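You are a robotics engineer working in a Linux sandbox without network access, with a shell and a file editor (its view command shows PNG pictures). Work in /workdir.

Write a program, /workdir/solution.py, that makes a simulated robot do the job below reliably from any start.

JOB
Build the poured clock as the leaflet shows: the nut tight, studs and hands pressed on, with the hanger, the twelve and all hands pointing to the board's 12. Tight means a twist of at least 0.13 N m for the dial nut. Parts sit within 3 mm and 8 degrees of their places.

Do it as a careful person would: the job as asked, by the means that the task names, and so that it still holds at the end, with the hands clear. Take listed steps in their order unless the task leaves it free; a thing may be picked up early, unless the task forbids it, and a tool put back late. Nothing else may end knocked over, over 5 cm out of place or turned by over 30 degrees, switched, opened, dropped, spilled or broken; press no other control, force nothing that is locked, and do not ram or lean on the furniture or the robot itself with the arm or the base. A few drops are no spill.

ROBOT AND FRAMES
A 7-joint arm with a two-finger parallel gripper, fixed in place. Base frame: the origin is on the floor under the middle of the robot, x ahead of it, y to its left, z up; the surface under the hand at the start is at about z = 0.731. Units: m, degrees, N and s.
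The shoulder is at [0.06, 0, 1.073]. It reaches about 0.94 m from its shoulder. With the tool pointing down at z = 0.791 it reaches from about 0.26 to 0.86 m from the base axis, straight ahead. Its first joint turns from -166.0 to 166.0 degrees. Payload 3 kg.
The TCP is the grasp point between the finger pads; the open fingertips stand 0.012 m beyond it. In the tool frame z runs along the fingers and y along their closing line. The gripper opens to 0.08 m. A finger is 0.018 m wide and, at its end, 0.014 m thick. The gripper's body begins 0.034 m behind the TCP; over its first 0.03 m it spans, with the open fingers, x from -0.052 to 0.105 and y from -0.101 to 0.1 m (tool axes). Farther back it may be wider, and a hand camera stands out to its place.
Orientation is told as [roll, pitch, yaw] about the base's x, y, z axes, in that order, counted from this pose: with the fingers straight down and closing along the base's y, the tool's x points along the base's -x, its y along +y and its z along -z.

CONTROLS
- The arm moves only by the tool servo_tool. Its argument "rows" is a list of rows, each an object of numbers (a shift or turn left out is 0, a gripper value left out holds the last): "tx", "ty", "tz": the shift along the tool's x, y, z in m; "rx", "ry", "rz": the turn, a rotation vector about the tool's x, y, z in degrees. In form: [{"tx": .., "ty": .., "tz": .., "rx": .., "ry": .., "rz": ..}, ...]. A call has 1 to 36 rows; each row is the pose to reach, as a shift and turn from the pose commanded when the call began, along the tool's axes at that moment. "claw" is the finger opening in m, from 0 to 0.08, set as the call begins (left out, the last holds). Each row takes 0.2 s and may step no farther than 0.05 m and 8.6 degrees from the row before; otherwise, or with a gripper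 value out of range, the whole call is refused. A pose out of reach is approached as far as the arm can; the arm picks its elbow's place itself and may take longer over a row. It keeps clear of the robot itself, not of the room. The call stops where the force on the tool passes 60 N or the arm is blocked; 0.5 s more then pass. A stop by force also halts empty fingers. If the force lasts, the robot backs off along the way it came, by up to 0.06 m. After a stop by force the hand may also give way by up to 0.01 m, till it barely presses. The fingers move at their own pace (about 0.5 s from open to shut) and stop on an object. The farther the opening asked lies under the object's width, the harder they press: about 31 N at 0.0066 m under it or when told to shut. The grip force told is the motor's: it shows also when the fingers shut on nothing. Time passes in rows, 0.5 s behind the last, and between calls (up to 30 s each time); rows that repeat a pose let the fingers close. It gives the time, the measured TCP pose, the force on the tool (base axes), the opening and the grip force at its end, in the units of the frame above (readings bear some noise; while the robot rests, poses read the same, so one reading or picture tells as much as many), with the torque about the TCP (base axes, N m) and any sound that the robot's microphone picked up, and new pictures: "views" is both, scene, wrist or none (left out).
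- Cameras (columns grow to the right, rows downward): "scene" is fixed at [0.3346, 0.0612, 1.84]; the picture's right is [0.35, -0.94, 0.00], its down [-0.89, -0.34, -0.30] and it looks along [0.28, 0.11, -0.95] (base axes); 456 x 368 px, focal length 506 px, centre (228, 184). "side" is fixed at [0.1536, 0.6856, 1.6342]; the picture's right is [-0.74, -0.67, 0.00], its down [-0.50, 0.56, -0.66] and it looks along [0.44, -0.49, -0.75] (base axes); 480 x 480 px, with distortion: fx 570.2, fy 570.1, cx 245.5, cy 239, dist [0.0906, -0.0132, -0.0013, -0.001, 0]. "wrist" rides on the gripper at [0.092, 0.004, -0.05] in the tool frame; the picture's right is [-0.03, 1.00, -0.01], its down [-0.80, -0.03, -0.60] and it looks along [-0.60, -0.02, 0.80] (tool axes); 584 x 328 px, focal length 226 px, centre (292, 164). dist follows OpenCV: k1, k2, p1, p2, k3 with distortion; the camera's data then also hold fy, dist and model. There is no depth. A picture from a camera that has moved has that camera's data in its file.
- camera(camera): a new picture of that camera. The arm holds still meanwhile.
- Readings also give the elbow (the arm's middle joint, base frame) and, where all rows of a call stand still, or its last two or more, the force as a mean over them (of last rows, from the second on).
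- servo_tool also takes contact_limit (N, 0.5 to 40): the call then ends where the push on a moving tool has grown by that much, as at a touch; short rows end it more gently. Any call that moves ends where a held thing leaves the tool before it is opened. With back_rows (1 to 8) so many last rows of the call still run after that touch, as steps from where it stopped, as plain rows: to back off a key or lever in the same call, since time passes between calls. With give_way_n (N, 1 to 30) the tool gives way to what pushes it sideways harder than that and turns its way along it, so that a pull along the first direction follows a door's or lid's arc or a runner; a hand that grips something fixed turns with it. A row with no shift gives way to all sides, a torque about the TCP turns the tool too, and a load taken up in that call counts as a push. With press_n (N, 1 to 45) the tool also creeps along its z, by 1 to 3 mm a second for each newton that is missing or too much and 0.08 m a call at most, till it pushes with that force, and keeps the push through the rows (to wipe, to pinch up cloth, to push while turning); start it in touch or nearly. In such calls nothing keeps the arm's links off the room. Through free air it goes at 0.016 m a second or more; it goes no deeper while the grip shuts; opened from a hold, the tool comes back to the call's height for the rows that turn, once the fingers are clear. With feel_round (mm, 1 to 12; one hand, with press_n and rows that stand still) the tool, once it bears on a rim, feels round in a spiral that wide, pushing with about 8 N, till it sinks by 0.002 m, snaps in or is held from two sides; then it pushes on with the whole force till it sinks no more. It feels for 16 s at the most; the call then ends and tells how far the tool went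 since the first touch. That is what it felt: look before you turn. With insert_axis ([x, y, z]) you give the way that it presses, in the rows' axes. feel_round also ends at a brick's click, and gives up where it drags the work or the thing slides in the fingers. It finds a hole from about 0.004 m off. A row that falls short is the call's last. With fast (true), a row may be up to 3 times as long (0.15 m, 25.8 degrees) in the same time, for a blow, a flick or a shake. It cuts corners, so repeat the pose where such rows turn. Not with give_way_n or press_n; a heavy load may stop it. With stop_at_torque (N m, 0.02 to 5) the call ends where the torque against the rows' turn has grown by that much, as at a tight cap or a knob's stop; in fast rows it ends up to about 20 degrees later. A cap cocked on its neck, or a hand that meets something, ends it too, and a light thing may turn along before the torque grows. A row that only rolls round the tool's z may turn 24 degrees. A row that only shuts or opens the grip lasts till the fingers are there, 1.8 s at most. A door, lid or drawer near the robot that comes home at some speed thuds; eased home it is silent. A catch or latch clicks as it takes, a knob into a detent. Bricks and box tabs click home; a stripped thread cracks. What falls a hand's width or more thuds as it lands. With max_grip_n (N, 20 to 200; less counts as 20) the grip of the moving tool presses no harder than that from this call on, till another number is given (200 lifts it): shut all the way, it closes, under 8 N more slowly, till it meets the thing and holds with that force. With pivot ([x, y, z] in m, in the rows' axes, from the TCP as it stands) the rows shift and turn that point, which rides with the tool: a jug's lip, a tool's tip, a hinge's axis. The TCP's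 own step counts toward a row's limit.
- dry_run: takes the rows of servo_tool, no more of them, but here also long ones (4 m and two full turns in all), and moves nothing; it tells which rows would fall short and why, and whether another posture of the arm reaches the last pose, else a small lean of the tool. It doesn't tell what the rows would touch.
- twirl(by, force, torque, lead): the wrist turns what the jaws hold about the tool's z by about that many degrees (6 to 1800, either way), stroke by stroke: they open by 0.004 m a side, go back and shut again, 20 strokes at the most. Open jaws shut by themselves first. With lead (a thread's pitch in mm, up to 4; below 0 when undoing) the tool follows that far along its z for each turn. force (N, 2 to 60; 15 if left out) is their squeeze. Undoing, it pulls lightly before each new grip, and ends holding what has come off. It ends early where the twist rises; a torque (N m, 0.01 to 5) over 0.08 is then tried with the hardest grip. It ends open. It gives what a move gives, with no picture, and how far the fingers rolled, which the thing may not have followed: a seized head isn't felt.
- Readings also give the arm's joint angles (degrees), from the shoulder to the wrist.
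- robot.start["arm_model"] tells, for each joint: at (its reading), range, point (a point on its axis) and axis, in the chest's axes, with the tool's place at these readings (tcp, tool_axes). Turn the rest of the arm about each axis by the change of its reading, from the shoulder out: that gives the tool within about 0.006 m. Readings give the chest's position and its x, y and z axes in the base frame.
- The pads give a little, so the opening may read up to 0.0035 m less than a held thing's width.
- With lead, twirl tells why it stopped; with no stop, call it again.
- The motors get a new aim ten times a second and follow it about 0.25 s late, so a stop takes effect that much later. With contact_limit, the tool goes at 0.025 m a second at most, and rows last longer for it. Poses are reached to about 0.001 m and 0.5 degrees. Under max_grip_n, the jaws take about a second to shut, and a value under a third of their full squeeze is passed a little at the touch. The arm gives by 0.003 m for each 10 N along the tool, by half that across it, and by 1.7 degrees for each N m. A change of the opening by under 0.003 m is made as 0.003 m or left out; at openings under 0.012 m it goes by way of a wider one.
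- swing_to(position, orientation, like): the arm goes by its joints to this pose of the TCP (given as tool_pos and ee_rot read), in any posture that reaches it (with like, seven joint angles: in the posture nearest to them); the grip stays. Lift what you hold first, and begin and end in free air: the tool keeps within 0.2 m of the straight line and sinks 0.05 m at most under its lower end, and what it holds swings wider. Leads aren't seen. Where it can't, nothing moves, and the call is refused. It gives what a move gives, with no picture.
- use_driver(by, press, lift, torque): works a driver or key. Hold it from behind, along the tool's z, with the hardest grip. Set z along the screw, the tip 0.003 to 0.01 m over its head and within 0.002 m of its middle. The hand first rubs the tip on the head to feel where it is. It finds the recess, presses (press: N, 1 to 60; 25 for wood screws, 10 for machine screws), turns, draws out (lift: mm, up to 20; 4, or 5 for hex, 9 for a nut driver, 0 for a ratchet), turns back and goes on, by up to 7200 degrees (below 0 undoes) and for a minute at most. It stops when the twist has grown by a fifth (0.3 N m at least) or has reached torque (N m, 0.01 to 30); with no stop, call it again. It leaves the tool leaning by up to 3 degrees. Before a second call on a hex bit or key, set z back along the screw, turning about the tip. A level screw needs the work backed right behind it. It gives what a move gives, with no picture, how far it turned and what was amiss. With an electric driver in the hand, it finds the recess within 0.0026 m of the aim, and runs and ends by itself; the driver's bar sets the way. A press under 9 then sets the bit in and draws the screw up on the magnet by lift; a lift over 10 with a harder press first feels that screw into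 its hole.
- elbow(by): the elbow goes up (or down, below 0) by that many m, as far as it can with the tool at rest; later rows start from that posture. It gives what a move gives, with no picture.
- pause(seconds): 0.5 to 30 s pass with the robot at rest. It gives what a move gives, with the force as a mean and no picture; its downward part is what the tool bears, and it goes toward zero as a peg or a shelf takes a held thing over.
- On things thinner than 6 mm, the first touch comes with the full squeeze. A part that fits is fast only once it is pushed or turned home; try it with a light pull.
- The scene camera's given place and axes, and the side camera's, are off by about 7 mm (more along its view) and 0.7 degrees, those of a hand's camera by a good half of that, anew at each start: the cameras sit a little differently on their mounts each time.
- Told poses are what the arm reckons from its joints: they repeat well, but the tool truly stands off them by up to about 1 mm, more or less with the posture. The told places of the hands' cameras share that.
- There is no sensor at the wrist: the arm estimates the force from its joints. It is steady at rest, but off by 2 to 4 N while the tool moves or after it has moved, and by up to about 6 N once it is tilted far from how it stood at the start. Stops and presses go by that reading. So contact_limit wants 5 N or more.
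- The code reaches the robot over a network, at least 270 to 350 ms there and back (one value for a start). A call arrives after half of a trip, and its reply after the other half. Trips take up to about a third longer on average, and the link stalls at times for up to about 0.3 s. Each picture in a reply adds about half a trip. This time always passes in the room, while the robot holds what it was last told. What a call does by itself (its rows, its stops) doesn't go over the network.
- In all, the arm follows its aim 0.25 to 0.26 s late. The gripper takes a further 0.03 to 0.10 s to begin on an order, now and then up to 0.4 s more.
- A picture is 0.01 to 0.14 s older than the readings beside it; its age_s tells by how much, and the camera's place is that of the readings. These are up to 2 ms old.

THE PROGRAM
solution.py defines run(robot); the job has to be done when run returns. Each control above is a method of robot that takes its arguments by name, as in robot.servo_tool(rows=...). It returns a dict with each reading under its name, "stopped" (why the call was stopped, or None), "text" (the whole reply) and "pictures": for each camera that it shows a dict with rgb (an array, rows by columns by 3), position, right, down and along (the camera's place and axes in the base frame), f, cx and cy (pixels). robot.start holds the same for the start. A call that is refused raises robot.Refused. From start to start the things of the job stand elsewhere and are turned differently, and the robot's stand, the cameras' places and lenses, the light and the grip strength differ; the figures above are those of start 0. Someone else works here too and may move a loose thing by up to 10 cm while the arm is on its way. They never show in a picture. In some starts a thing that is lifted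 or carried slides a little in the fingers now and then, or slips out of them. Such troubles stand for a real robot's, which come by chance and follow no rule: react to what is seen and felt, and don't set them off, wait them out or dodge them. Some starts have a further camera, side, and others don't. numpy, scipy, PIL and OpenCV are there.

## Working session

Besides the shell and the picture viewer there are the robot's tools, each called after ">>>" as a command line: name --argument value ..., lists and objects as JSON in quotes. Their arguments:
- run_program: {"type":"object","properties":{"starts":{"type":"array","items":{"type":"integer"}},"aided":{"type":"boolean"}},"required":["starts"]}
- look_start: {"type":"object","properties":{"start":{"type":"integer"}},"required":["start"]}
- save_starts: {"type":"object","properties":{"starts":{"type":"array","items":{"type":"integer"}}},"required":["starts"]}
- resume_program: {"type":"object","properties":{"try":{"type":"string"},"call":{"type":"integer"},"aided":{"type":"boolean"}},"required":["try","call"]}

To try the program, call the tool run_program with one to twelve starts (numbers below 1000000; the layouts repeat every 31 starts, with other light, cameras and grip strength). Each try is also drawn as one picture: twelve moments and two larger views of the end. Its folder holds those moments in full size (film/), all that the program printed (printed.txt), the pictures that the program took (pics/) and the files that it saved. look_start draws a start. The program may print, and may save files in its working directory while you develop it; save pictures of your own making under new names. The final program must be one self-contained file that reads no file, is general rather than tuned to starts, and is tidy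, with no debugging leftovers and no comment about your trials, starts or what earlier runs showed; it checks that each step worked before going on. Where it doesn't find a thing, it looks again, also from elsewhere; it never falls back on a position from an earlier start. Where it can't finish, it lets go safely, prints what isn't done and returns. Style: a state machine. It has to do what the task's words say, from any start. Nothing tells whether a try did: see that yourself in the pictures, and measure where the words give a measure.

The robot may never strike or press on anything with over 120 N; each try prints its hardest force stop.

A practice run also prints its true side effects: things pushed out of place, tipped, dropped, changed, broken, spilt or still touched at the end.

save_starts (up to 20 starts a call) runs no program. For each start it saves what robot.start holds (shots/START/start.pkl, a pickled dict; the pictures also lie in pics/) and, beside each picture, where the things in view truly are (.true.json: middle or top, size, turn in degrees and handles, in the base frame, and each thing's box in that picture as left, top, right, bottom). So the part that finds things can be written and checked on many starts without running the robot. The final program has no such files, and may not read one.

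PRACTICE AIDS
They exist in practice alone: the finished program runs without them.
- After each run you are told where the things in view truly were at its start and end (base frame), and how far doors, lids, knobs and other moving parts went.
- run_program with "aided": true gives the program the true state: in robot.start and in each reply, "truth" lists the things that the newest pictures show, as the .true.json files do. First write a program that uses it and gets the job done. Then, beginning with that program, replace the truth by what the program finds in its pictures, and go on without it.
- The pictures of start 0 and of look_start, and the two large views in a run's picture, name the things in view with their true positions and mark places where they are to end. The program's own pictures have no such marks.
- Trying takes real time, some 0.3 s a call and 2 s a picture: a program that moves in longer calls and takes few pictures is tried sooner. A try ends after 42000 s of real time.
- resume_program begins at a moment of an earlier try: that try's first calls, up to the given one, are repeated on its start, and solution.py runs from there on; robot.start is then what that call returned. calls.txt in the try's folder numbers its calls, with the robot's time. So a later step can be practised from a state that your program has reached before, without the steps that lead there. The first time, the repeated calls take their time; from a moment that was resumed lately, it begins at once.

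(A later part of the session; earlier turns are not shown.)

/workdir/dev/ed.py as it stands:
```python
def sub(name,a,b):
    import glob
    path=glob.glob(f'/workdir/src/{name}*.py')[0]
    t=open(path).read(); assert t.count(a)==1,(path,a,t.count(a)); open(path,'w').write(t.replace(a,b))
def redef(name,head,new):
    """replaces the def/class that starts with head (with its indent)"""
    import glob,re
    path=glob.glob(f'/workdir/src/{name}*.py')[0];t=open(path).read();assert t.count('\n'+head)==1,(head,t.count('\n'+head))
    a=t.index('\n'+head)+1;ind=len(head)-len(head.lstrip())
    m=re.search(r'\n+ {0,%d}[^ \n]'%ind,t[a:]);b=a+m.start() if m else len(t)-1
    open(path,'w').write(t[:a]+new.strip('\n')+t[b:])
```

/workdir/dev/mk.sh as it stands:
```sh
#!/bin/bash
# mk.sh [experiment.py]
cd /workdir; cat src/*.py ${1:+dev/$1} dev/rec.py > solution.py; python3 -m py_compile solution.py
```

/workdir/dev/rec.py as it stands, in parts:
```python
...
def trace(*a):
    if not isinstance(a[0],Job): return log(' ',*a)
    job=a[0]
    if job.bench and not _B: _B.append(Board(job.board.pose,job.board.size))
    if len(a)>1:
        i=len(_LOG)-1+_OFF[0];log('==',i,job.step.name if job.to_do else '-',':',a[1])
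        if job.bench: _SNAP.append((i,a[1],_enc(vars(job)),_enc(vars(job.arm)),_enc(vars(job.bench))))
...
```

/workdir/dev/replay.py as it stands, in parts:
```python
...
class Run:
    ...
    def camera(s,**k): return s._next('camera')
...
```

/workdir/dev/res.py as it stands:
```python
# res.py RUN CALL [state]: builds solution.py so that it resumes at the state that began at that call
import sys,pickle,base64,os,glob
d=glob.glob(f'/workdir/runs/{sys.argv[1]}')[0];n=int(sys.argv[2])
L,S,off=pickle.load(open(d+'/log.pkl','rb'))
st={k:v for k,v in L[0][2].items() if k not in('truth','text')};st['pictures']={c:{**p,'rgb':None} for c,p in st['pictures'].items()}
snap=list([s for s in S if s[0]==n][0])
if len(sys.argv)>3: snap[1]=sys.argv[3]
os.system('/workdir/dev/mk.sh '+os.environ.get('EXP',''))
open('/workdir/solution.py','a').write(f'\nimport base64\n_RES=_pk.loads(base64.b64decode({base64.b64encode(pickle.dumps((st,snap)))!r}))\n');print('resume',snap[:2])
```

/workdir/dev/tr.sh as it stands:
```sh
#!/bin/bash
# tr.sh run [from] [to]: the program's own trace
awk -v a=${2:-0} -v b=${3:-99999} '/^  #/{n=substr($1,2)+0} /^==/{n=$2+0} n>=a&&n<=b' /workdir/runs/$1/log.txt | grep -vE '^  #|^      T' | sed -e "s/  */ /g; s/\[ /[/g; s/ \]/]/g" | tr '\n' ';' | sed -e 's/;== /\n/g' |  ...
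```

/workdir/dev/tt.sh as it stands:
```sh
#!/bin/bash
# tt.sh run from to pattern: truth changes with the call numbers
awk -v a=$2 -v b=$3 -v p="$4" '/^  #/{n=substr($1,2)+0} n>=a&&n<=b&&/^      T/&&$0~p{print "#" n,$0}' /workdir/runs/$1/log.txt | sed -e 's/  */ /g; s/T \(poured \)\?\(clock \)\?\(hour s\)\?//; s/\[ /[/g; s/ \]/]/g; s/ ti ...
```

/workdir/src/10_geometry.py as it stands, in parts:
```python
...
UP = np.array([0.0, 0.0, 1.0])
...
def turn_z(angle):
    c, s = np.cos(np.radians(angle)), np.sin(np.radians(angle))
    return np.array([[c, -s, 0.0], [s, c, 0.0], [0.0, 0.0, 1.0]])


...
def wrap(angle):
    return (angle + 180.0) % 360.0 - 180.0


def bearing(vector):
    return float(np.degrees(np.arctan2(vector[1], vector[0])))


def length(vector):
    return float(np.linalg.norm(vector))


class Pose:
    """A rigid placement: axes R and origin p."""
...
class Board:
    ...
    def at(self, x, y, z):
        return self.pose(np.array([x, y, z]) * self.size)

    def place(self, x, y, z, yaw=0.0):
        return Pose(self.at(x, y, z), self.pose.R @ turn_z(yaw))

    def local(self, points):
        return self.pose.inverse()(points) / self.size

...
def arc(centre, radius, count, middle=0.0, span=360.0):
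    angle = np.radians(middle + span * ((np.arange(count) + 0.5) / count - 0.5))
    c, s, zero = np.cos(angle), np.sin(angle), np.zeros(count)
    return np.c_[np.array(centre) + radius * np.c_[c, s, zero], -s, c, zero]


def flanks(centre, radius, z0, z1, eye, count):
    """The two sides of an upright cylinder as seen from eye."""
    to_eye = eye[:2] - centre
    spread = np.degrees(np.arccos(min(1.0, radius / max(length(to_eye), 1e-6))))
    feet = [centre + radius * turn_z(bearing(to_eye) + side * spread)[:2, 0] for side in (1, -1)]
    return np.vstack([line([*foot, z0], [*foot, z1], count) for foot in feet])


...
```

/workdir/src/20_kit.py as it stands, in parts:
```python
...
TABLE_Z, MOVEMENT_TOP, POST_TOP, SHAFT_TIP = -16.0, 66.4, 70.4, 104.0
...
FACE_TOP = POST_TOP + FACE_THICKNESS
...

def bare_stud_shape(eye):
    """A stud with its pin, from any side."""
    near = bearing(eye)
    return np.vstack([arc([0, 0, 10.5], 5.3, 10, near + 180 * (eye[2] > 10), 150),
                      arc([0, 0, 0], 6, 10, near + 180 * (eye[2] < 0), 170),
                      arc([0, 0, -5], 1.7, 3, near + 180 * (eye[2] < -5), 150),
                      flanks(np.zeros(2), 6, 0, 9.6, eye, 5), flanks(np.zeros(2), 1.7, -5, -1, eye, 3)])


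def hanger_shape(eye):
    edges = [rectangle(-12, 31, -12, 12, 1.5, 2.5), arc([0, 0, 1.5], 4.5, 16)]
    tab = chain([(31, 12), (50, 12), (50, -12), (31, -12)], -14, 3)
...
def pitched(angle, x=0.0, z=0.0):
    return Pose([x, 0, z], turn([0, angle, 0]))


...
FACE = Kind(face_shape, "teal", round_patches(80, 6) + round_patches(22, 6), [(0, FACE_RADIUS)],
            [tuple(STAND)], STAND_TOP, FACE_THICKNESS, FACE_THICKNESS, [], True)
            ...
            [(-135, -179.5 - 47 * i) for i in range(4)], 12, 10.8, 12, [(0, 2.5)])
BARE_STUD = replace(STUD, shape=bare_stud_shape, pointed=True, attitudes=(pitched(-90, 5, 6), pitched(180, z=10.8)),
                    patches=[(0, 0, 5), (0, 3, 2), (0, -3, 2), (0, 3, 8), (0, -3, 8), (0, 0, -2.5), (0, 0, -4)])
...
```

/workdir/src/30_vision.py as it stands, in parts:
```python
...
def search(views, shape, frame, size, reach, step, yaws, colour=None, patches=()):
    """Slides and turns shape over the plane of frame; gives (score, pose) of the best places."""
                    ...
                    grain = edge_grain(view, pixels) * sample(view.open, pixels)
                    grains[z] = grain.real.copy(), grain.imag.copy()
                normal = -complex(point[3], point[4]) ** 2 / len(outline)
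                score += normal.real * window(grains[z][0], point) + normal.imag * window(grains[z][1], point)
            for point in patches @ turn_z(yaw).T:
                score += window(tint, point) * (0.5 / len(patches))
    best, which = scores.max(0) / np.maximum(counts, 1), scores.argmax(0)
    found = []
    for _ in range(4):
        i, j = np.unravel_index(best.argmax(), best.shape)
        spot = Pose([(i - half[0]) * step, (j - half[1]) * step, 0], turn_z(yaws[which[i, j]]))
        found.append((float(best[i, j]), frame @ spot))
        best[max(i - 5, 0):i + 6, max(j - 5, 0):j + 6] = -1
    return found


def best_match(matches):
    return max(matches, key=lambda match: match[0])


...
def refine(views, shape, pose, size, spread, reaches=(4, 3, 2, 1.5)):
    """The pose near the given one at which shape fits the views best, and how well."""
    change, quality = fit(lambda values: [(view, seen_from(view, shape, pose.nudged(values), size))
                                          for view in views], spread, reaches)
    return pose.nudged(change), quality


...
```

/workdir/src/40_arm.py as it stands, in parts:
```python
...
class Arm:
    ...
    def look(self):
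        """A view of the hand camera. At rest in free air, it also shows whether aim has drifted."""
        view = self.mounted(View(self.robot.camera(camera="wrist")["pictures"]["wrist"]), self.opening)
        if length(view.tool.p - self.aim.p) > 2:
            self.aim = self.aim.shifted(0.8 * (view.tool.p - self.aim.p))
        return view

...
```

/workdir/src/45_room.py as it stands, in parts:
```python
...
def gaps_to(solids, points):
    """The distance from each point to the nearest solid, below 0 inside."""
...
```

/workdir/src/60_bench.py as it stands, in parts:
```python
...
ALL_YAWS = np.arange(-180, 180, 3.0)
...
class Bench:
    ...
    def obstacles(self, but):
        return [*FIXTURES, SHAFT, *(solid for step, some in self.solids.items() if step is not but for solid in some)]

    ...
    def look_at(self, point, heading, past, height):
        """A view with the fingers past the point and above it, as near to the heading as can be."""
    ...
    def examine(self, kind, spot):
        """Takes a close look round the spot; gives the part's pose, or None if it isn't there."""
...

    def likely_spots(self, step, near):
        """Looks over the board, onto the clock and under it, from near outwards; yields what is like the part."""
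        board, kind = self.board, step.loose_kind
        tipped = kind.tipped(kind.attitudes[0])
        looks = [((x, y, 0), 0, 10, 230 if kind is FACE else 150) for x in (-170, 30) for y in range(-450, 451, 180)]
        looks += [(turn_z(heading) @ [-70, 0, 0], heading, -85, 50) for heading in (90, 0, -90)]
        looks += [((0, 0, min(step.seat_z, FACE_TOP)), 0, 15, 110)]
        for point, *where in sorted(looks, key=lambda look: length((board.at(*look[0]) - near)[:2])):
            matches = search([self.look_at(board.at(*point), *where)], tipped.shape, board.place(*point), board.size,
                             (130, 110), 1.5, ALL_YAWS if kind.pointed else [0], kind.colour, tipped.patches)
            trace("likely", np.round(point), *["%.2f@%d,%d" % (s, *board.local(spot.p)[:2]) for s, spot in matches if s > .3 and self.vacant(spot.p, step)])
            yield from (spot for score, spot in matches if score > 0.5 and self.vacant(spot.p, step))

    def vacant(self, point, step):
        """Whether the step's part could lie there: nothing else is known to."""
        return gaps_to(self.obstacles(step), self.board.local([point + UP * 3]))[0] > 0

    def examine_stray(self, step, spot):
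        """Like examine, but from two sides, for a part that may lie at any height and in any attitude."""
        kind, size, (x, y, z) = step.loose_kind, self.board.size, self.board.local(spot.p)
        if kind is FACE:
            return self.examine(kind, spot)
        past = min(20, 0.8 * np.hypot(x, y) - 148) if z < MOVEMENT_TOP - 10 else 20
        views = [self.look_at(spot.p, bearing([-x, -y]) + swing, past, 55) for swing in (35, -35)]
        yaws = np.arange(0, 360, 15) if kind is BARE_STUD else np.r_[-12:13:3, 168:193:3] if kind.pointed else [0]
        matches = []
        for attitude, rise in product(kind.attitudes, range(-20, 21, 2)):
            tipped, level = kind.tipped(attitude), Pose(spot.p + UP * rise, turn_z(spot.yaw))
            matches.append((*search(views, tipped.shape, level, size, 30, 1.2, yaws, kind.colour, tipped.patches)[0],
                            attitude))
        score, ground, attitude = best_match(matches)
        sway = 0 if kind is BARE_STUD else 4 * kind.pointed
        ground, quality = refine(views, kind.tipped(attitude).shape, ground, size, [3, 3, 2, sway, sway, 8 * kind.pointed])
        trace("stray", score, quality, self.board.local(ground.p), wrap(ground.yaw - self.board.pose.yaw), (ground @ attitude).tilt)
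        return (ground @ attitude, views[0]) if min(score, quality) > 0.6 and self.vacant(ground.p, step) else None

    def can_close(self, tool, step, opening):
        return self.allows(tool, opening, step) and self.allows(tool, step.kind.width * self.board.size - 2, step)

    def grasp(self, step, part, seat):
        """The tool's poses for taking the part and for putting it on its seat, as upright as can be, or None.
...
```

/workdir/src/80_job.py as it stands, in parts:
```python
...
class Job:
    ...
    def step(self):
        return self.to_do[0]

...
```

View /workdir/v/a.png

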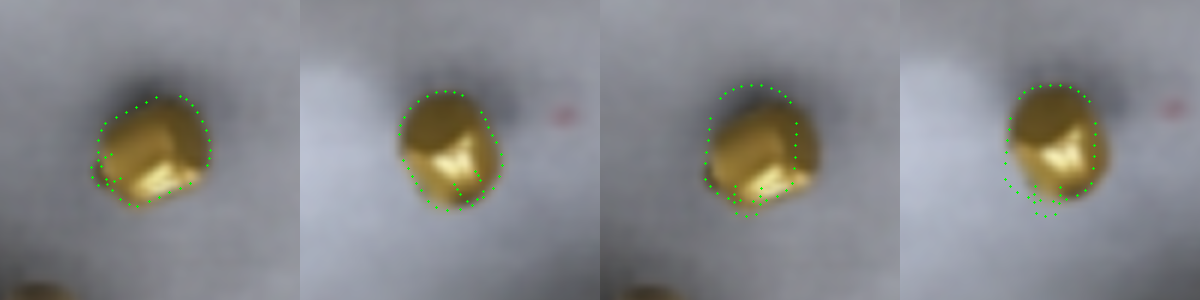

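```bash
cd /workdir/dev && cat > /tmp/e.py <<'E'
from ed import *
redef('20','def bare_stud_shape(','''
def bare_stud_shape(eye):
    """A stud with its pin, from any side."""
    near = bearing(eye)
    pin = np.vstack([arc([0, 0, -5], 1.7, 3, near + 180 * (eye[2] < -5), 150), flanks(np.zeros(2), 1.7, -5, -1, eye, 3)])
    if eye[2] > 0:
        through = pin[:, :2] + (eye[:2] - pin[:, :2]) * -pin[:, 2:3] / (eye[2] - pin[:, 2:3])
        pin[np.linalg.norm(through, axis=1) < 6, :3] = np.nan
    return np.vstack([arc([0, 0, 10.5], 5.3, 10, near + 180 * (eye[2] > 10), 150),
                      arc([0, 0, 0], 6, 10, near + 180 * (eye[2] < 0), 170), flanks(np.zeros(2), 6, 0, 9.6, eye, 5), pin])
''')
sub('20','(pitched(-90, 5, 6), pitched(180, z=10.8))','(pitched(180, z=10.8), pitched(-90, 5, 6), pitched(90, -5, 6) @ Pose(R=turn_z(180)))')
sub('30','for _ in range(4):\n        i, j','for _ in range(8):\n        i, j')
redef('60','    def likely_spots(','''
    def likely_spots(self, step, near):
        """Looks over the board, onto the clock and under it, from near outwards; yields what is like the part."""
        board, kind = self.board, step.loose_kind
        tipped = kind.tipped(kind.attitudes[0])
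        looks = [((x, y, 0), 0, 10, 230 if kind is FACE else 150) for x in (-170, 30) for y in range(-450, 451, 180)]
        looks += [(turn_z(heading) @ [-70, 0, 0], heading, -70, 62) for heading in (90, 0, -90)]
        looks += [((0, 0, min(step.seat_z, FACE_TOP)), 0, 15, 110)]
        for point, *where in sorted(looks, key=lambda look: length((board.at(*look[0]) - near)[:2])):
            view = self.look_at(board.at(*point), *where)
            matches = search([view], tipped.shape, board.place(*point), board.size, (130, 110), 1.5,
                             ALL_YAWS if step.kind.pointed else [0], kind.colour, tipped.patches)
            trace("likely", np.round(point), *["%.2f@%d,%d" % (s, *board.local(spot.p)[:2]) for s, spot in matches if s > .4 and self.in_sight(spot.p, view, step)])
            yield from (spot for score, spot in matches[:8] if score > 0.55 and self.in_sight(spot.p, view, step))
''')
redef('60','    def vacant(','''
    def in_sight(self, point, view, step):
        """Whether the step's part, lying at the point, would show in the view rather than something else."""
        ray = np.linspace(point + UP * (step.kind.height + 2), view.camera.p, 80)
        return gaps_to(self.obstacles(step), self.board.local(ray)).min() > 0
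''')
redef('60','    def examine_stray(','''
    def examine_stray(self, step, spot):
        """Like examine, but from two sides, for a part that may lie at any height and in any attitude."""
        kind, size, (x, y, z) = step.loose_kind, self.board.size, self.board.local(spot.p)
        if kind is FACE:
            return self.examine(kind, spot)
        past = min(25, np.hypot(x, y) - 135) if z < MOVEMENT_TOP - 10 else 25
        views = [self.look_at(spot.p, bearing([-x, -y]) + side * (35 if past < 15 else 65), past, 62) for side in (1, -1)]
        yaws = np.arange(0, 180, 15) if kind is BARE_STUD else np.r_[-18:19:3, 162:199:3] if kind.pointed else [0]
        sway = 4 * step.kind.pointed

        def match(attitude):
            tipped = kind.tipped(attitude)
            score, ground = best_match(search(views, tipped.shape, Pose(spot.p + UP * rise, turn_z(spot.yaw)), size,
                                              30, 1.2, yaws, kind.colour, tipped.patches)[0] for rise in range(-20, 21, 2))
            ground, quality = refine(views, tipped.shape, ground, size, [3, 3, 2, sway, sway, 8 * kind.pointed])
            trace("stray", score, quality, self.board.local(ground.p), wrap(ground.yaw - self.board.pose.yaw), (ground @ attitude).tilt)
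            plausible = score > 0.55 and any(self.in_sight(ground.p, view, step) for view in views)
            return quality * plausible, ground @ attitude

        quality, part = best_match(map(match, kind.attitudes))
        return (part, views[0]) if quality > 0.65 else None
''')
sub('60','matches[:8]','matches')
E
PYTHONPATH=. python3 /tmp/e.py && python3 res.py 029_start17 327
```

```text
resume [327, 'recover']
```

>>> resume_program --try "029_start17" --call 327 --aided true

```text
start 17: the program ran to its end; ended at 811 s after 74 calls; force stops 0; side effects: none; picture: runs/033_start17/film.png
truly, at the start (base frame, m): clock hanger middle [0.759, 0.332, 0.762], turned -54.0 degrees; rubber washer middle [0.673, 0.27, 0.76], turned -54.0 degrees; poured clock face middle [0.961, -0.037, 0.8], turned -57.0 degrees; brass washer middle [0.639, 0.317, 0.76], turned 132.0 degrees; dial nut middle [0.615, 0.226, 0.758], turned -64.0 degrees; hour stud middle [0.776, -0.063, 0.758], turned -67.0 degrees; hour stud middle [0.802, -0.1, 0.758], turned -50.0 degrees; hour stud middle [0.829, -0.137, 0.758], turned -180.0 degrees; hour stud middle [0.856, -0.174, 0.758], turned -155.0 degrees; hour hand middle [0.536, 0.318, 0.76], turned 106.0 degrees; minute hand middle [0.651, 0.397, 0.76], turned -54.0 degrees; second hand middle [0.557, 0.414, 0.761], turned -54.0 degrees
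truly, at the end (base frame, m): poured clock face middle [0.78, 0.155, 0.814], turned -54.0 degrees; dial nut middle [0.78, 0.155, 0.822], turned 88.0 degrees; hour stud middle [0.836, 0.195, 0.82], turned 8.0 degrees; hour stud middle [0.821, 0.099, 0.82], turned -50.0 degrees; hour stud middle [0.724, 0.114, 0.82], turned -180.0 degrees; hour stud middle [0.74, 0.211, 0.821], turned 101.0 degrees; hour hand middle [0.535, 0.317, 0.76], turned 106.0 degrees; minute hand middle [0.651, 0.397, 0.76], turned -54.0 degrees; second hand middle [0.557, 0.414, 0.761], turned -54.0 degrees; clock movement middle [0.78, 0.155, 0.818], turned -54.0 degrees; clock leaflet middle [0.976, 0.297, 0.861], turned -54.0 degrees; clock work board middle [0.764, 0.143, 0.77], turned -54.0 degrees
stud at 9, find: a move was out of reach in row 1 (row 1: the arm is stretched; short by 0.017 m and 0.0 degrees)
stud at 9, lay out: it cannot be gripped where it lies
stud at 9, lay out: it cannot be gripped where it lies
stud at 9, lay out: it cannot be gripped where it lies
stud at 9, lay out: it cannot be gripped where it lies
stud at 9, lay out: it cannot be gripped where it lies
Not done: stud at 9, hour hand, minute hand, second hand
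```

```bash
cd /workdir/dev && bash tr.sh 033_start17 341 400 700; bash tt.sh 033_start17 330 400 stud
```

```text
 examine 0.23 0.35 [-138.2 -328.9 12.3] -75.0; examine 0.23 0.24 [-138.4 -328.9 12.] 0.0; examine 0.38 0.24 [-142.1 -179.5 12.] 0.0; examine 0.3 0.21 [-142.1 -226.5 12.] 0.0; examine 0.22 0.18 [-143.1 -272.2 12.] 0.0; likely [-0. -70. 0.]; likely [-70. 0. 0.]; likely [0. 0. 76.] 1.06@67,0 1.01@-1,69 0.97@-1,-70 0.76@-70,0; stray 1.05 0.76 [70.4 -0.4 74.8] 135.0 180.0; stray 0.55 0.62 [70. -0.3 75.] 85.56 90.0; stray 0.57 0.61 [70.1 -0.4 75.] 92.17 90.0
361 stud at 9 : grip
361 stud at 9 : lay out; TROUBLE lay out it cannot be gripped where it lies
361 stud at 9 : recover
364 stud at 9 : find; stray 1.05 0.76 [70.4 -0.4 74.5] -45.0 180.0; stray 0.52 0.59 [70.3 -0.2 74.7] 104.17 90.0; stray 0.52 0.58 [70.4 -0.5 74.8] 68.81 90.0
370 stud at 9 : grip
370 stud at 9 : lay out; TROUBLE lay out it cannot be gripped where it lies
370 stud at 9 : recover
373 stud at 9 : find; stray 1.04 0.79 [70.7 -0.3 74.7] 150.0 180.0; stray 0.57 0.58 [70.6 -0.3 74.9] -109.47 90.0; stray 0.56 0.57 [70.2 -0.4 75.1] -67.4 90.0
379 stud at 9 : grip
379 stud at 9 : lay out; TROUBLE lay out it cannot be gripped where it lies
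379 stud at 9 : recover
382 stud at 9 : find; stray 1.05 0.71 [70.5 -0.2 74.5] 120.0 180.0; stray 0.53 0.54 [70.7 -0.2 74.9] 101.49 90.0; stray 0.54 0.55 [70.3 -0.4 74.9] 91.07 90.0
388 stud at 9 : grip
388 stud at 9 : lay out; TROUBLE lay out it cannot be gripped where it lies
388 stud at 9 : recover
391 stud at 9 : find; stray 1.02 0.77 [70.6 -0.4 74.4] -60.0 180.0; stray 0.51 0.53 [70.1 -0.4 74.7] 109.26 90.0; stray 0.54 0.62 [70.5 -0.5 74.5] 70.92 90.0
397 stud at 9 : grip
397 stud at 9 : lay out; TROUBLE lay out it cannot be gripped where it lies
397 stud at 9 : finish;
```

```bash
cd /workdir && ls && ls dev && wc -l src/* && cat dev/mk.sh dev/res.py dev/sm.sh dev/lg.sh dev/tr.sh dev/tt.sh
```

```text
__pycache__
dev
pics
runs
shots
solution.py
src
start0
v
base0.py
cal4.pkl
e1.py
e2.py
e3.py
e3a.py
e4.py
e5.py
ed.py
fit1.py
fit2.py
fit3.py
fit4.py
fit5.py
geo.py
lg.sh
lib.py
linkage.py
mk.sh
mkstate.py
mont.py
nut.py
ortho.py
rec.py
replay.py
replay_old.py
res.py
show.py
sm.sh
src_ctx2
src_ctx5a
state.py
t1.py
t10.py
t11.py
t12.py
t13.py
t14.py
t2.py
t3.py
t4.py
t5.py
t6.py
t7.py
t8.py
t9.py
t_board.py
tab.py
tr.sh
truth.py
tt.sh
x1.py
x2.py
x3.py
  149 src/10_geometry.py
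  194 src/20_kit.py
  190 src/30_vision.py
  176 src/40_arm.py
   54 src/45_room.py
   80 src/50_calibrate.py
  199 src/60_bench.py
   86 src/70_face.py
   29 src/75_nut.py
  136 src/80_job.py
  381 src/85_states.py
 1674 total
#!/bin/bash
# mk.sh [experiment.py]
cd /workdir; cat src/*.py ${1:+dev/$1} dev/rec.py > solution.py; python3 -m py_compile solution.py
# res.py RUN CALL [state]: builds solution.py so that it resumes at the state that began at that call
import sys,pickle,base64,os,glob
d=glob.glob(f'/workdir/runs/{sys.argv[1]}')[0];n=int(sys.argv[2])
L,S,off=pickle.load(open(d+'/log.pkl','rb'))
st={k:v for k,v in L[0][2].items() if k not in('truth','text')};st['pictures']={c:{**p,'rgb':None} for c,p in st['pictures'].items()}
snap=list([s for s in S if s[0]==n][0])
if len(sys.argv)>3: snap[1]=sys.argv[3]
os.system('/workdir/dev/mk.sh '+os.environ.get('EXP',''))
open('/workdir/solution.py','a').write(f'\nimport base64\n_RES=_pk.loads(base64.b64decode({base64.b64encode(pickle.dumps((st,snap)))!r}))\n');print('resume',snap[:2])
#!/bin/bash
# sm.sh NNN: one line of states for each try of a run, with troubles and what was repeated
for d in /workdir/runs/$1_start*; do echo "--- $(basename $d)"; python3 - $d <<'P'
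import sys,re,collections
t=open(sys.argv[1]+'/log.txt').read()
seen=collections.Counter();out=[]
for blk in t.split('\n== ')[1:]:
    head=blk.split('\n')[0];n,rest=head.split(' ',1);seen[rest]+=1
    odd=seen[rest]>1 and not re.search('face : (find|turn)',rest) or re.search('recover|press down|straighten|slacken',rest)
    if odd: out.append(head.replace(' : ',':'))
    for l in blk.split('\n'):
        if 'TROUBLE' in l: out.append(n+' '+rest.split(' :')[0]+l[9:90])
        if l.startswith('  felt'): out.append(n+' '+rest.split(' :')[0]+' felt')
        m=re.match(r'  in hand (\S+) (\S+) (\S+)',l)
        if m and (float(m[1])<.6 or abs(float(m[2]))>1.8 or abs(float(m[3]))>1): out.append(n+' '+rest.split(' :')[0]+l[1:])
        if l.startswith('  face in hand'): out.append(re.sub(' +',' ',l[2:]))
out.append('strokes '+' '.join(a+':'+b for a,b in re.findall(r'stroke (\d) (-?\d+)',t)))
out.append('press '+' '.join(re.findall(r'  p .*?([\d.]+) *\]\n',b)[-1].split('.')[0] for b in t.split('\n== ') if '\n  p ' in b))
print('; '.join(out))
P
done
#!/bin/bash
# lg.sh run from to
awk -v a=$2 -v b=${3:-99999} '/^  #/{n=substr($1,2)+0} n>=a&&n<=b' /workdir/runs/$1/log.txt | grep -v ' camera ' | sed -e "s/{'mean force[^}]*}//; s/'//g; s/ servo / /; s/rows: /r/; s/contact_limit: /cl/; s/  */ /g; s/\[ /[/g; s/clock //; s/ washer//; s/the force on the tool changed by as much as was asked.*/touch/" | cut -c1-${4:-170}
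#!/bin/bash
# tr.sh run [from] [to]: the program's own trace
awk -v a=${2:-0} -v b=${3:-99999} '/^  #/{n=substr($1,2)+0} /^==/{n=$2+0} n>=a&&n<=b' /workdir/runs/$1/log.txt | grep -vE '^  #|^      T' | sed -e "s/  */ /g; s/\[ /[/g; s/ \]/]/g" | tr '\n' ';' | sed -e 's/;== /\n/g' | cut -c1-${4:-420}; echo
#!/bin/bash
# tt.sh run from to pattern: truth changes with the call numbers
awk -v a=$2 -v b=$3 -v p="$4" '/^  #/{n=substr($1,2)+0} n>=a&&n<=b&&/^      T/&&$0~p{print "#" n,$0}' /workdir/runs/$1/log.txt | sed -e 's/  */ /g; s/T \(poured \)\?\(clock \)\?\(hour s\)\?//; s/\[ /[/g; s/ \]/]/g; s/ tilt 0//; s/ z \[.*//; s/ washer//' | tr '\n' ';'; echo
```

```bash
cd /workdir && cat src/10_geometry* src/20_kit*
```

```text
"""Builds the poured clock on its work board, in the order of the leaflet.

A state machine (see STATES at the end) finds the board, calibrates the hand camera and
then takes each part through find, grip, carry, fit and check. Lengths are in mm and
angles in degrees. The kit's measures are those of its drawing; the size of the kit on
the table is measured and applied as one factor.
"""
from collections import Counter
from contextlib import suppress
from dataclasses import dataclass, replace
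from itertools import product

import cv2
import numpy as np
from scipy.spatial.transform import Rotation

UP = np.array([0.0, 0.0, 1.0])
FINGERS_DOWN = np.diag([-1.0, 1.0, -1.0])


class Trouble(Exception):
    """A step cannot be completed."""


# ---------------------------------------------------------------- geometry

def turn(vector):
    return Rotation.from_rotvec(vector, degrees=True).as_matrix()


def turn_z(angle):
    c, s = np.cos(np.radians(angle)), np.sin(np.radians(angle))
    return np.array([[c, -s, 0.0], [s, c, 0.0], [0.0, 0.0, 1.0]])


def turn_vector(matrix):
    return Rotation.from_matrix(matrix).as_rotvec(degrees=True)


def wrap(angle):
    return (angle + 180.0) % 360.0 - 180.0


def bearing(vector):
    return float(np.degrees(np.arctan2(vector[1], vector[0])))


def length(vector):
    return float(np.linalg.norm(vector))


class Pose:
    """A rigid placement: axes R and origin p."""

    def __init__(self, p=(0, 0, 0), R=None):
        self.p = np.array(p, float)
        self.R = np.eye(3) if R is None else R

    def __matmul__(self, other):
        return Pose(self(other.p), self.R @ other.R)

    def __call__(self, points):
        return np.asarray(points, float) @ self.R.T + self.p

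    def inverse(self):
        return Pose(-self.R.T @ self.p, self.R.T)

    def shifted(self, shift):
        return Pose(self.p + shift, self.R)

    def raised(self, height):
        return self.shifted(UP * height)

    def nudged(self, change):
        """Shifted by change[:3] and turned by change[3:6], along its own axes."""
        return self @ Pose(change[:3], turn(change[3:6]))

    @property
    def yaw(self):
        return bearing(self.R[:, 0])

    @property
    def tilt(self):
        return float(np.degrees(np.arccos(np.clip(self.R[2, 2], -1, 1))))


def tool_axes(heading, lean=0.0):
    """Fingers down, the camera looking along heading; lean swings the fingers that way."""
    return turn_z(heading) @ turn([0, -lean, 0]) @ FINGERS_DOWN


class Board:
    """The work board: origin under the shaft, x towards its 12, drawing measures times size."""

    def __init__(self, pose, size):
        self.pose, self.size = pose, size

    def at(self, x, y, z):
        return self.pose(np.array([x, y, z]) * self.size)

    def place(self, x, y, z, yaw=0.0):
        return Pose(self.at(x, y, z), self.pose.R @ turn_z(yaw))

    def local(self, points):
        return self.pose.inverse()(points) / self.size

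    def tool(self, x, y, z, heading=0.0, lean=0.0):
        return Pose(self.at(x, y, z), tool_axes(self.pose.yaw + heading, lean))


# Outlines are arrays of samples: a point and the edge's direction there.

def line(a, b, count):
    a, b = np.array(a, float), np.array(b, float)
    along = (np.arange(count)[:, None] + 0.7) / (count + 0.4)
    return np.c_[a + (b - a) * along, np.tile((b - a) / length(b - a), (count, 1))]


def chain(corners, z, spacing):
    return np.vstack([line([*a, z], [*b, z], max(2, round(length(np.subtract(a, b)) / spacing)))
                      for a, b in zip(corners, corners[1:])])


def rectangle(x0, x1, y0, y1, z, spacing):
    return chain([(x0, y0), (x1, y0), (x1, y1), (x0, y1), (x0, y0)], z, spacing)


def arc(centre, radius, count, middle=0.0, span=360.0):
    angle = np.radians(middle + span * ((np.arange(count) + 0.5) / count - 0.5))
    c, s, zero = np.cos(angle), np.sin(angle), np.zeros(count)
    return np.c_[np.array(centre) + radius * np.c_[c, s, zero], -s, c, zero]


def flanks(centre, radius, z0, z1, eye, count):
    """The two sides of an upright cylinder as seen from eye."""
    to_eye = eye[:2] - centre
    spread = np.degrees(np.arccos(min(1.0, radius / max(length(to_eye), 1e-6))))
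    feet = [centre + radius * turn_z(bearing(to_eye) + side * spread)[:2, 0] for side in (1, -1)]
    return np.vstack([line([*foot, z0], [*foot, z1], count) for foot in feet])


def placed(outline, pose, size=1.0):
    return np.c_[pose(outline[:, :3] * size), outline[:, 3:] @ pose.R.T]


def seen_from(view, shape, pose, size):
    """The edges of shape, standing at pose, that the view's camera sees."""
    return placed(shape(pose.inverse()(view.camera.p) / size), pose, size)


# ---------------------------------------------------------------- the kit's drawing

TABLE_Z, MOVEMENT_TOP, POST_TOP, SHAFT_TIP = -16.0, 66.4, 70.4, 104.0
POSTS = [np.array([x, y]) for x in (52.0, -52.0) for y in (52.0, -52.0)]
STAND, STAND_RADIUS, STAND_TOP = np.array([31.0, -270.0]), 36.0, 55.8
FACE_RADIUS, FACE_THICKNESS, STUD_CIRCLE, TWELVE_LABEL = 90.0, 6.0, 71.0, 46.0
FACE_TOP = POST_TOP + FACE_THICKNESS
THREAD_TOP, THREAD_PITCH = 83.6, 1.0
ASKEW = 3.5  # a part that points further off is put right; the job allows 8
SHAFT_SECTIONS = [(4.0, MOVEMENT_TOP, THREAD_TOP), (2.8, THREAD_TOP, 91.7), (1.8, 91.7, 99), (1.1, 99, SHAFT_TIP)]


def nest_shape(eye):
    edges = [chain([(35, 35), (-35, 35), (-35, -35), (35, -35)], 58.8, 7),
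             chain([(25.1, 0), (14, 5.2), (14, -5.2), (25.1, 0)], MOVEMENT_TOP, 2.5)]
    for post in POSTS:
        edges += [arc([*post, POST_TOP], 5.9, 16), flanks(post, 5.9, 30, 70, eye, 5)]
    return np.vstack(edges)


def board_shape(eye):
    return np.vstack([rectangle(-190, 150, -430, 430, 0, 16), rectangle(-146, -124, -340, -160, 12, 7),
                      rectangle(-28, 28, -28, 28, MOVEMENT_TOP, 6),
                      *[arc([*post, POST_TOP], 6, 6) for post in POSTS]])


def shaft_shape(foot):
    """The shaft's sides above the height foot."""
    bare = [(radius, max(low, foot), high) for radius, low, high in SHAFT_SECTIONS if high > foot + 1]
    return lambda eye: np.vstack([flanks(np.zeros(2), radius, low, high, eye, int(high - low) + 1)
                                  for radius, low, high in bare])


def ring_shape(radius, bore, height):
    def shape(eye):
        near = bearing(eye)
        edges = [arc([0, 0, height], radius, 22, near + 180, 180), arc([0, 0, 0], radius, 22, near, 180),
                 arc([0, 0, height], bore, 10, near, 180)]
        if height > 4:
            edges += [flanks(np.zeros(2), radius, 0, height, eye, 3),
                      arc([0, 0, height], bore, 10, near + 180, 180)]
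        return np.vstack(edges)
    return shape


def stud_shape(eye):
    near = bearing(eye)
    return np.vstack([arc([0, 0, 10.8], 4.8, 8, near + 180, 110), arc([0, 0, 0], 6, 12, near, 180),
                      arc([0, 0, 9.6], 6, 2, near + 105, 30), arc([0, 0, 9.6], 6, 2, near - 105, 30),
                      flanks(np.zeros(2), 6, 0, 9.6, eye, 5)])


def bare_stud_shape(eye):
    """A stud with its pin, from any side."""
    near = bearing(eye)
    pin = np.vstack([arc([0, 0, -5], 1.7, 3, near + 180 * (eye[2] < -5), 150), flanks(np.zeros(2), 1.7, -5, -1, eye, 3)])
    if eye[2] > 0:
        through = pin[:, :2] + (eye[:2] - pin[:, :2]) * -pin[:, 2:3] / (eye[2] - pin[:, 2:3])
        pin[np.linalg.norm(through, axis=1) < 6, :3] = np.nan
    return np.vstack([arc([0, 0, 10.5], 5.3, 10, near + 180 * (eye[2] > 10), 150),
                      arc([0, 0, 0], 6, 10, near + 180 * (eye[2] < 0), 170), flanks(np.zeros(2), 6, 0, 9.6, eye, 5), pin])


def hanger_shape(eye):
    edges = [rectangle(-12, 31, -12, 12, 1.5, 2.5), arc([0, 0, 1.5], 4.5, 16)]
    tab = chain([(31, 12), (50, 12), (50, -12), (31, -12)], -14, 3)
    through = tab[:, :3] + (eye - tab[:, :3]) * (15.5 / max(eye[2] + 14, 16))
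    hidden = (through[:, 0] < 32) & (np.abs(through[:, 1]) < 13)
    tab[hidden, :3] = np.nan
    return np.vstack(edges + [tab])


def hand_shape(hub, hub_top, half_width, tip, bore):
    def shape(eye):
        blade = 2.7
        tail = blade * np.clip(0.5 + (eye[0] + 18) / 20, 0, 1)
        edges = [arc([0, 0, hub_top], hub, 26, bearing(eye) + 180, 220),
                 chain([(hub + 4, half_width), (tip - 10, half_width), (tip, 0),
                        (tip - 10, -half_width), (hub + 4, -half_width)], blade, 2.5),
                 line([-18, half_width, tail], [-18, -half_width, tail], 5)]
        edges += [line([-hub - 2, y, blade], [-18, y, blade], 4) for y in (half_width, -half_width)]
        if bore:
            edges.append(arc([0, 0, hub_top], bore, 14))
        return np.vstack(edges)
    return shape


def face_shape(eye):
    near, top = bearing(eye), FACE_THICKNESS
    outside = length(eye[:2]) > FACE_RADIUS
    label = arc([0, 0, 0], 1, 30) * [15.1, 18.2, 0, 15.1 / 17, 18.2 / 17, 0] + [TWELVE_LABEL, 0, top, 0, 0, 0]
    span = 2 * np.degrees(np.arccos(FACE_RADIUS / length(eye[:2]))) if outside else 0.0
    rim = arc([0, 0, top], FACE_RADIUS - 0.2, 60, near)
    rim[np.abs(np.linspace(-177, 177, 60)) < span / 2, 2] = 0
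    rings = [arc(turn_z(hour * 30) @ [STUD_CIRCLE, 0, top], 6.1, 12) for hour in (0, 3, 6, 9)]
    return np.vstack([rim, label, *rings])


def finger_shape(opening):
    """The edges of both pads that face the hand camera, in the tool's frame."""
    edges = []
    for side in (1, -1):
        inner, seam, outer = (side * (opening / 2 + y) for y in (1.5, 9.4, 14.35))
        edges += [line([8.7, inner, 10], [8.7, seam, 10], 8), line([8.7, seam, 10], [8.7, seam, -5.5], 12),
                  line([8.7, outer, 10], [8.7, outer, -5.5], 8), line([-8.4, inner, -5.5], [-8.4, seam, -5.5], 8)]
    return np.vstack(edges)


@dataclass(eq=False)
class Kind:
    """A kind of part. Its frame has the origin under its hole, x the way it points."""
    shape: object
    colour: str
    patches: list       # points of its top that show its colour
    discs: list         # (x, radius) of discs that cover it
    rests: list         # (x, y) of the board's rests for it
    rest_z: float
    height: float
    width: float        # between the jaws
    grips: list         # (x, z) at which the fingertips can take it, the surest first
    pointed: bool = False
    attitudes: tuple = (Pose(),)  # the ways in which it may come to lie when it is dropped

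    def tipped(self, attitude):
        """How it looks when it lies in the attitude."""
        return replace(self, shape=lambda eye: placed(self.shape(attitude.inverse()(eye)), attitude),
                       patches=attitude(self.patches))


def pitched(angle, x=0.0, z=0.0):
    return Pose([x, 0, z], turn([0, angle, 0]))


def round_patches(radius, z):
    return list(arc([0, 0, z], radius, 10)[:, :3])


def hand_kind(hub, hub_top, half_width, tip, bore, colour, rests):
    return Kind(hand_shape(hub, hub_top, half_width, tip, bore), colour,
                [(x, 0, 2.7) for x in (-15, -12, *np.linspace(14, tip - 8, 8))],
                [(0, hub), *[(x, half_width + 1) for x in np.arange(-14, tip, 7)]],
                rests, 14.1, hub_top, 2 * hub, [(0, 1.5)], True, tuple(map(pitched, (0, 8, -8, 16, -16))))


PEGS = [(-20, 160), (-20, 220), (-95, 160)]
HAND_RESTS = [(-112, 280), (18, 280), (-52, 350)]
HANGER = Kind(hanger_shape, "steel", [(x, y, 1.5) for x in (-8, 8, 17, 26) for y in (-8, 8)],
              [(0, 15), (19, 15), (38, 15)], [(72, 160)], 26.3, 1.5, 24,
              [(10, -2), (3, -2), (20, -2), (-4, -2), (14, 0.4)], True, (pitched(-20, z=4), pitched(0)))
RUBBER = Kind(ring_shape(12, 4.5, 2.4), "black", round_patches(8.5, 2.4), [(0, 12)],
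              PEGS, 16, 2.4, 24, [(0, -2), (0, 0.4)])
FACE = Kind(face_shape, "teal", round_patches(80, 6) + round_patches(22, 6), [(0, FACE_RADIUS)],
            [tuple(STAND)], STAND_TOP, FACE_THICKNESS, FACE_THICKNESS, [], True)
BRASS = Kind(ring_shape(10, 4.5, 1.6), "brass", round_patches(7.5, 1.6), [(0, 10)],
             PEGS[1:] + PEGS[:1], 16, 1.6, 20, [(0, -2), (0, 0.4)])
NUT = Kind(ring_shape(9, 4.5, 6.4), "brass", round_patches(7, 6.4), [(0, 9)], PEGS[::-1], 12, 6.4, 18, [(0, 0.5)])
STUD = Kind(stud_shape, "brass", round_patches(3, 10.8), [(0, 6)],
            [(-135, -179.5 - 47 * i) for i in range(4)], 12, 10.8, 12, [(0, 2.5)])
BARE_STUD = replace(STUD, shape=bare_stud_shape, pointed=True, attitudes=(pitched(180, z=10.8), pitched(-90, 5, 6), pitched(90, -5, 6) @ Pose(R=turn_z(180))),
                    patches=[(0, 0, 5), (0, 3, 2), (0, -3, 2), (0, 3, 8), (0, -3, 8), (0, 0, -2.5), (0, 0, -4)])
HOUR = hand_kind(7.7, 6.2, 5, 46, 4.1, "white", HAND_RESTS)
MINUTE = hand_kind(6.8, 6.2, 4, 74, 3.3, "white", HAND_RESTS[1:] + HAND_RESTS[:1])
SECOND = hand_kind(5.5, 8.2, 2, 77.5, 0, "red", HAND_RESTS[::-1])


@dataclass(eq=False)
class Step:
    """A step of the leaflet."""
    name: str
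    kind: Kind
    seat_z: float       # the part's underside when it is home
    fixing: str         # the state that follows once the part has been lowered
    hour: int = 0       # for a stud, its place on the face

    @property
    def loose_kind(self):
        return BARE_STUD if self.kind is STUD else self.kind

    @property
    def rests(self):
        first = self.hour // 3 % 4
        return self.kind.rests[first:] + self.kind.rests[:first]


LEAFLET = [Step("hanger", HANGER, MOVEMENT_TOP, "let go"),
           Step("rubber washer", RUBBER, 68.0, "let go"),
           Step("face", FACE, POST_TOP, "let go"),
           Step("brass washer", BRASS, FACE_TOP, "let go"),
           Step("dial nut", NUT, 77.6, "run nut down"),
           *[Step(f"stud at {hour}", STUD, FACE_TOP, "press stud", hour) for hour in (12, 6, 3, 9)],
           Step("hour hand", HOUR, 86.0, "press hand"),
           Step("minute hand", MINUTE, 92.8, "press hand"),
           Step("second hand", SECOND, 100.0, "press hand")]
```

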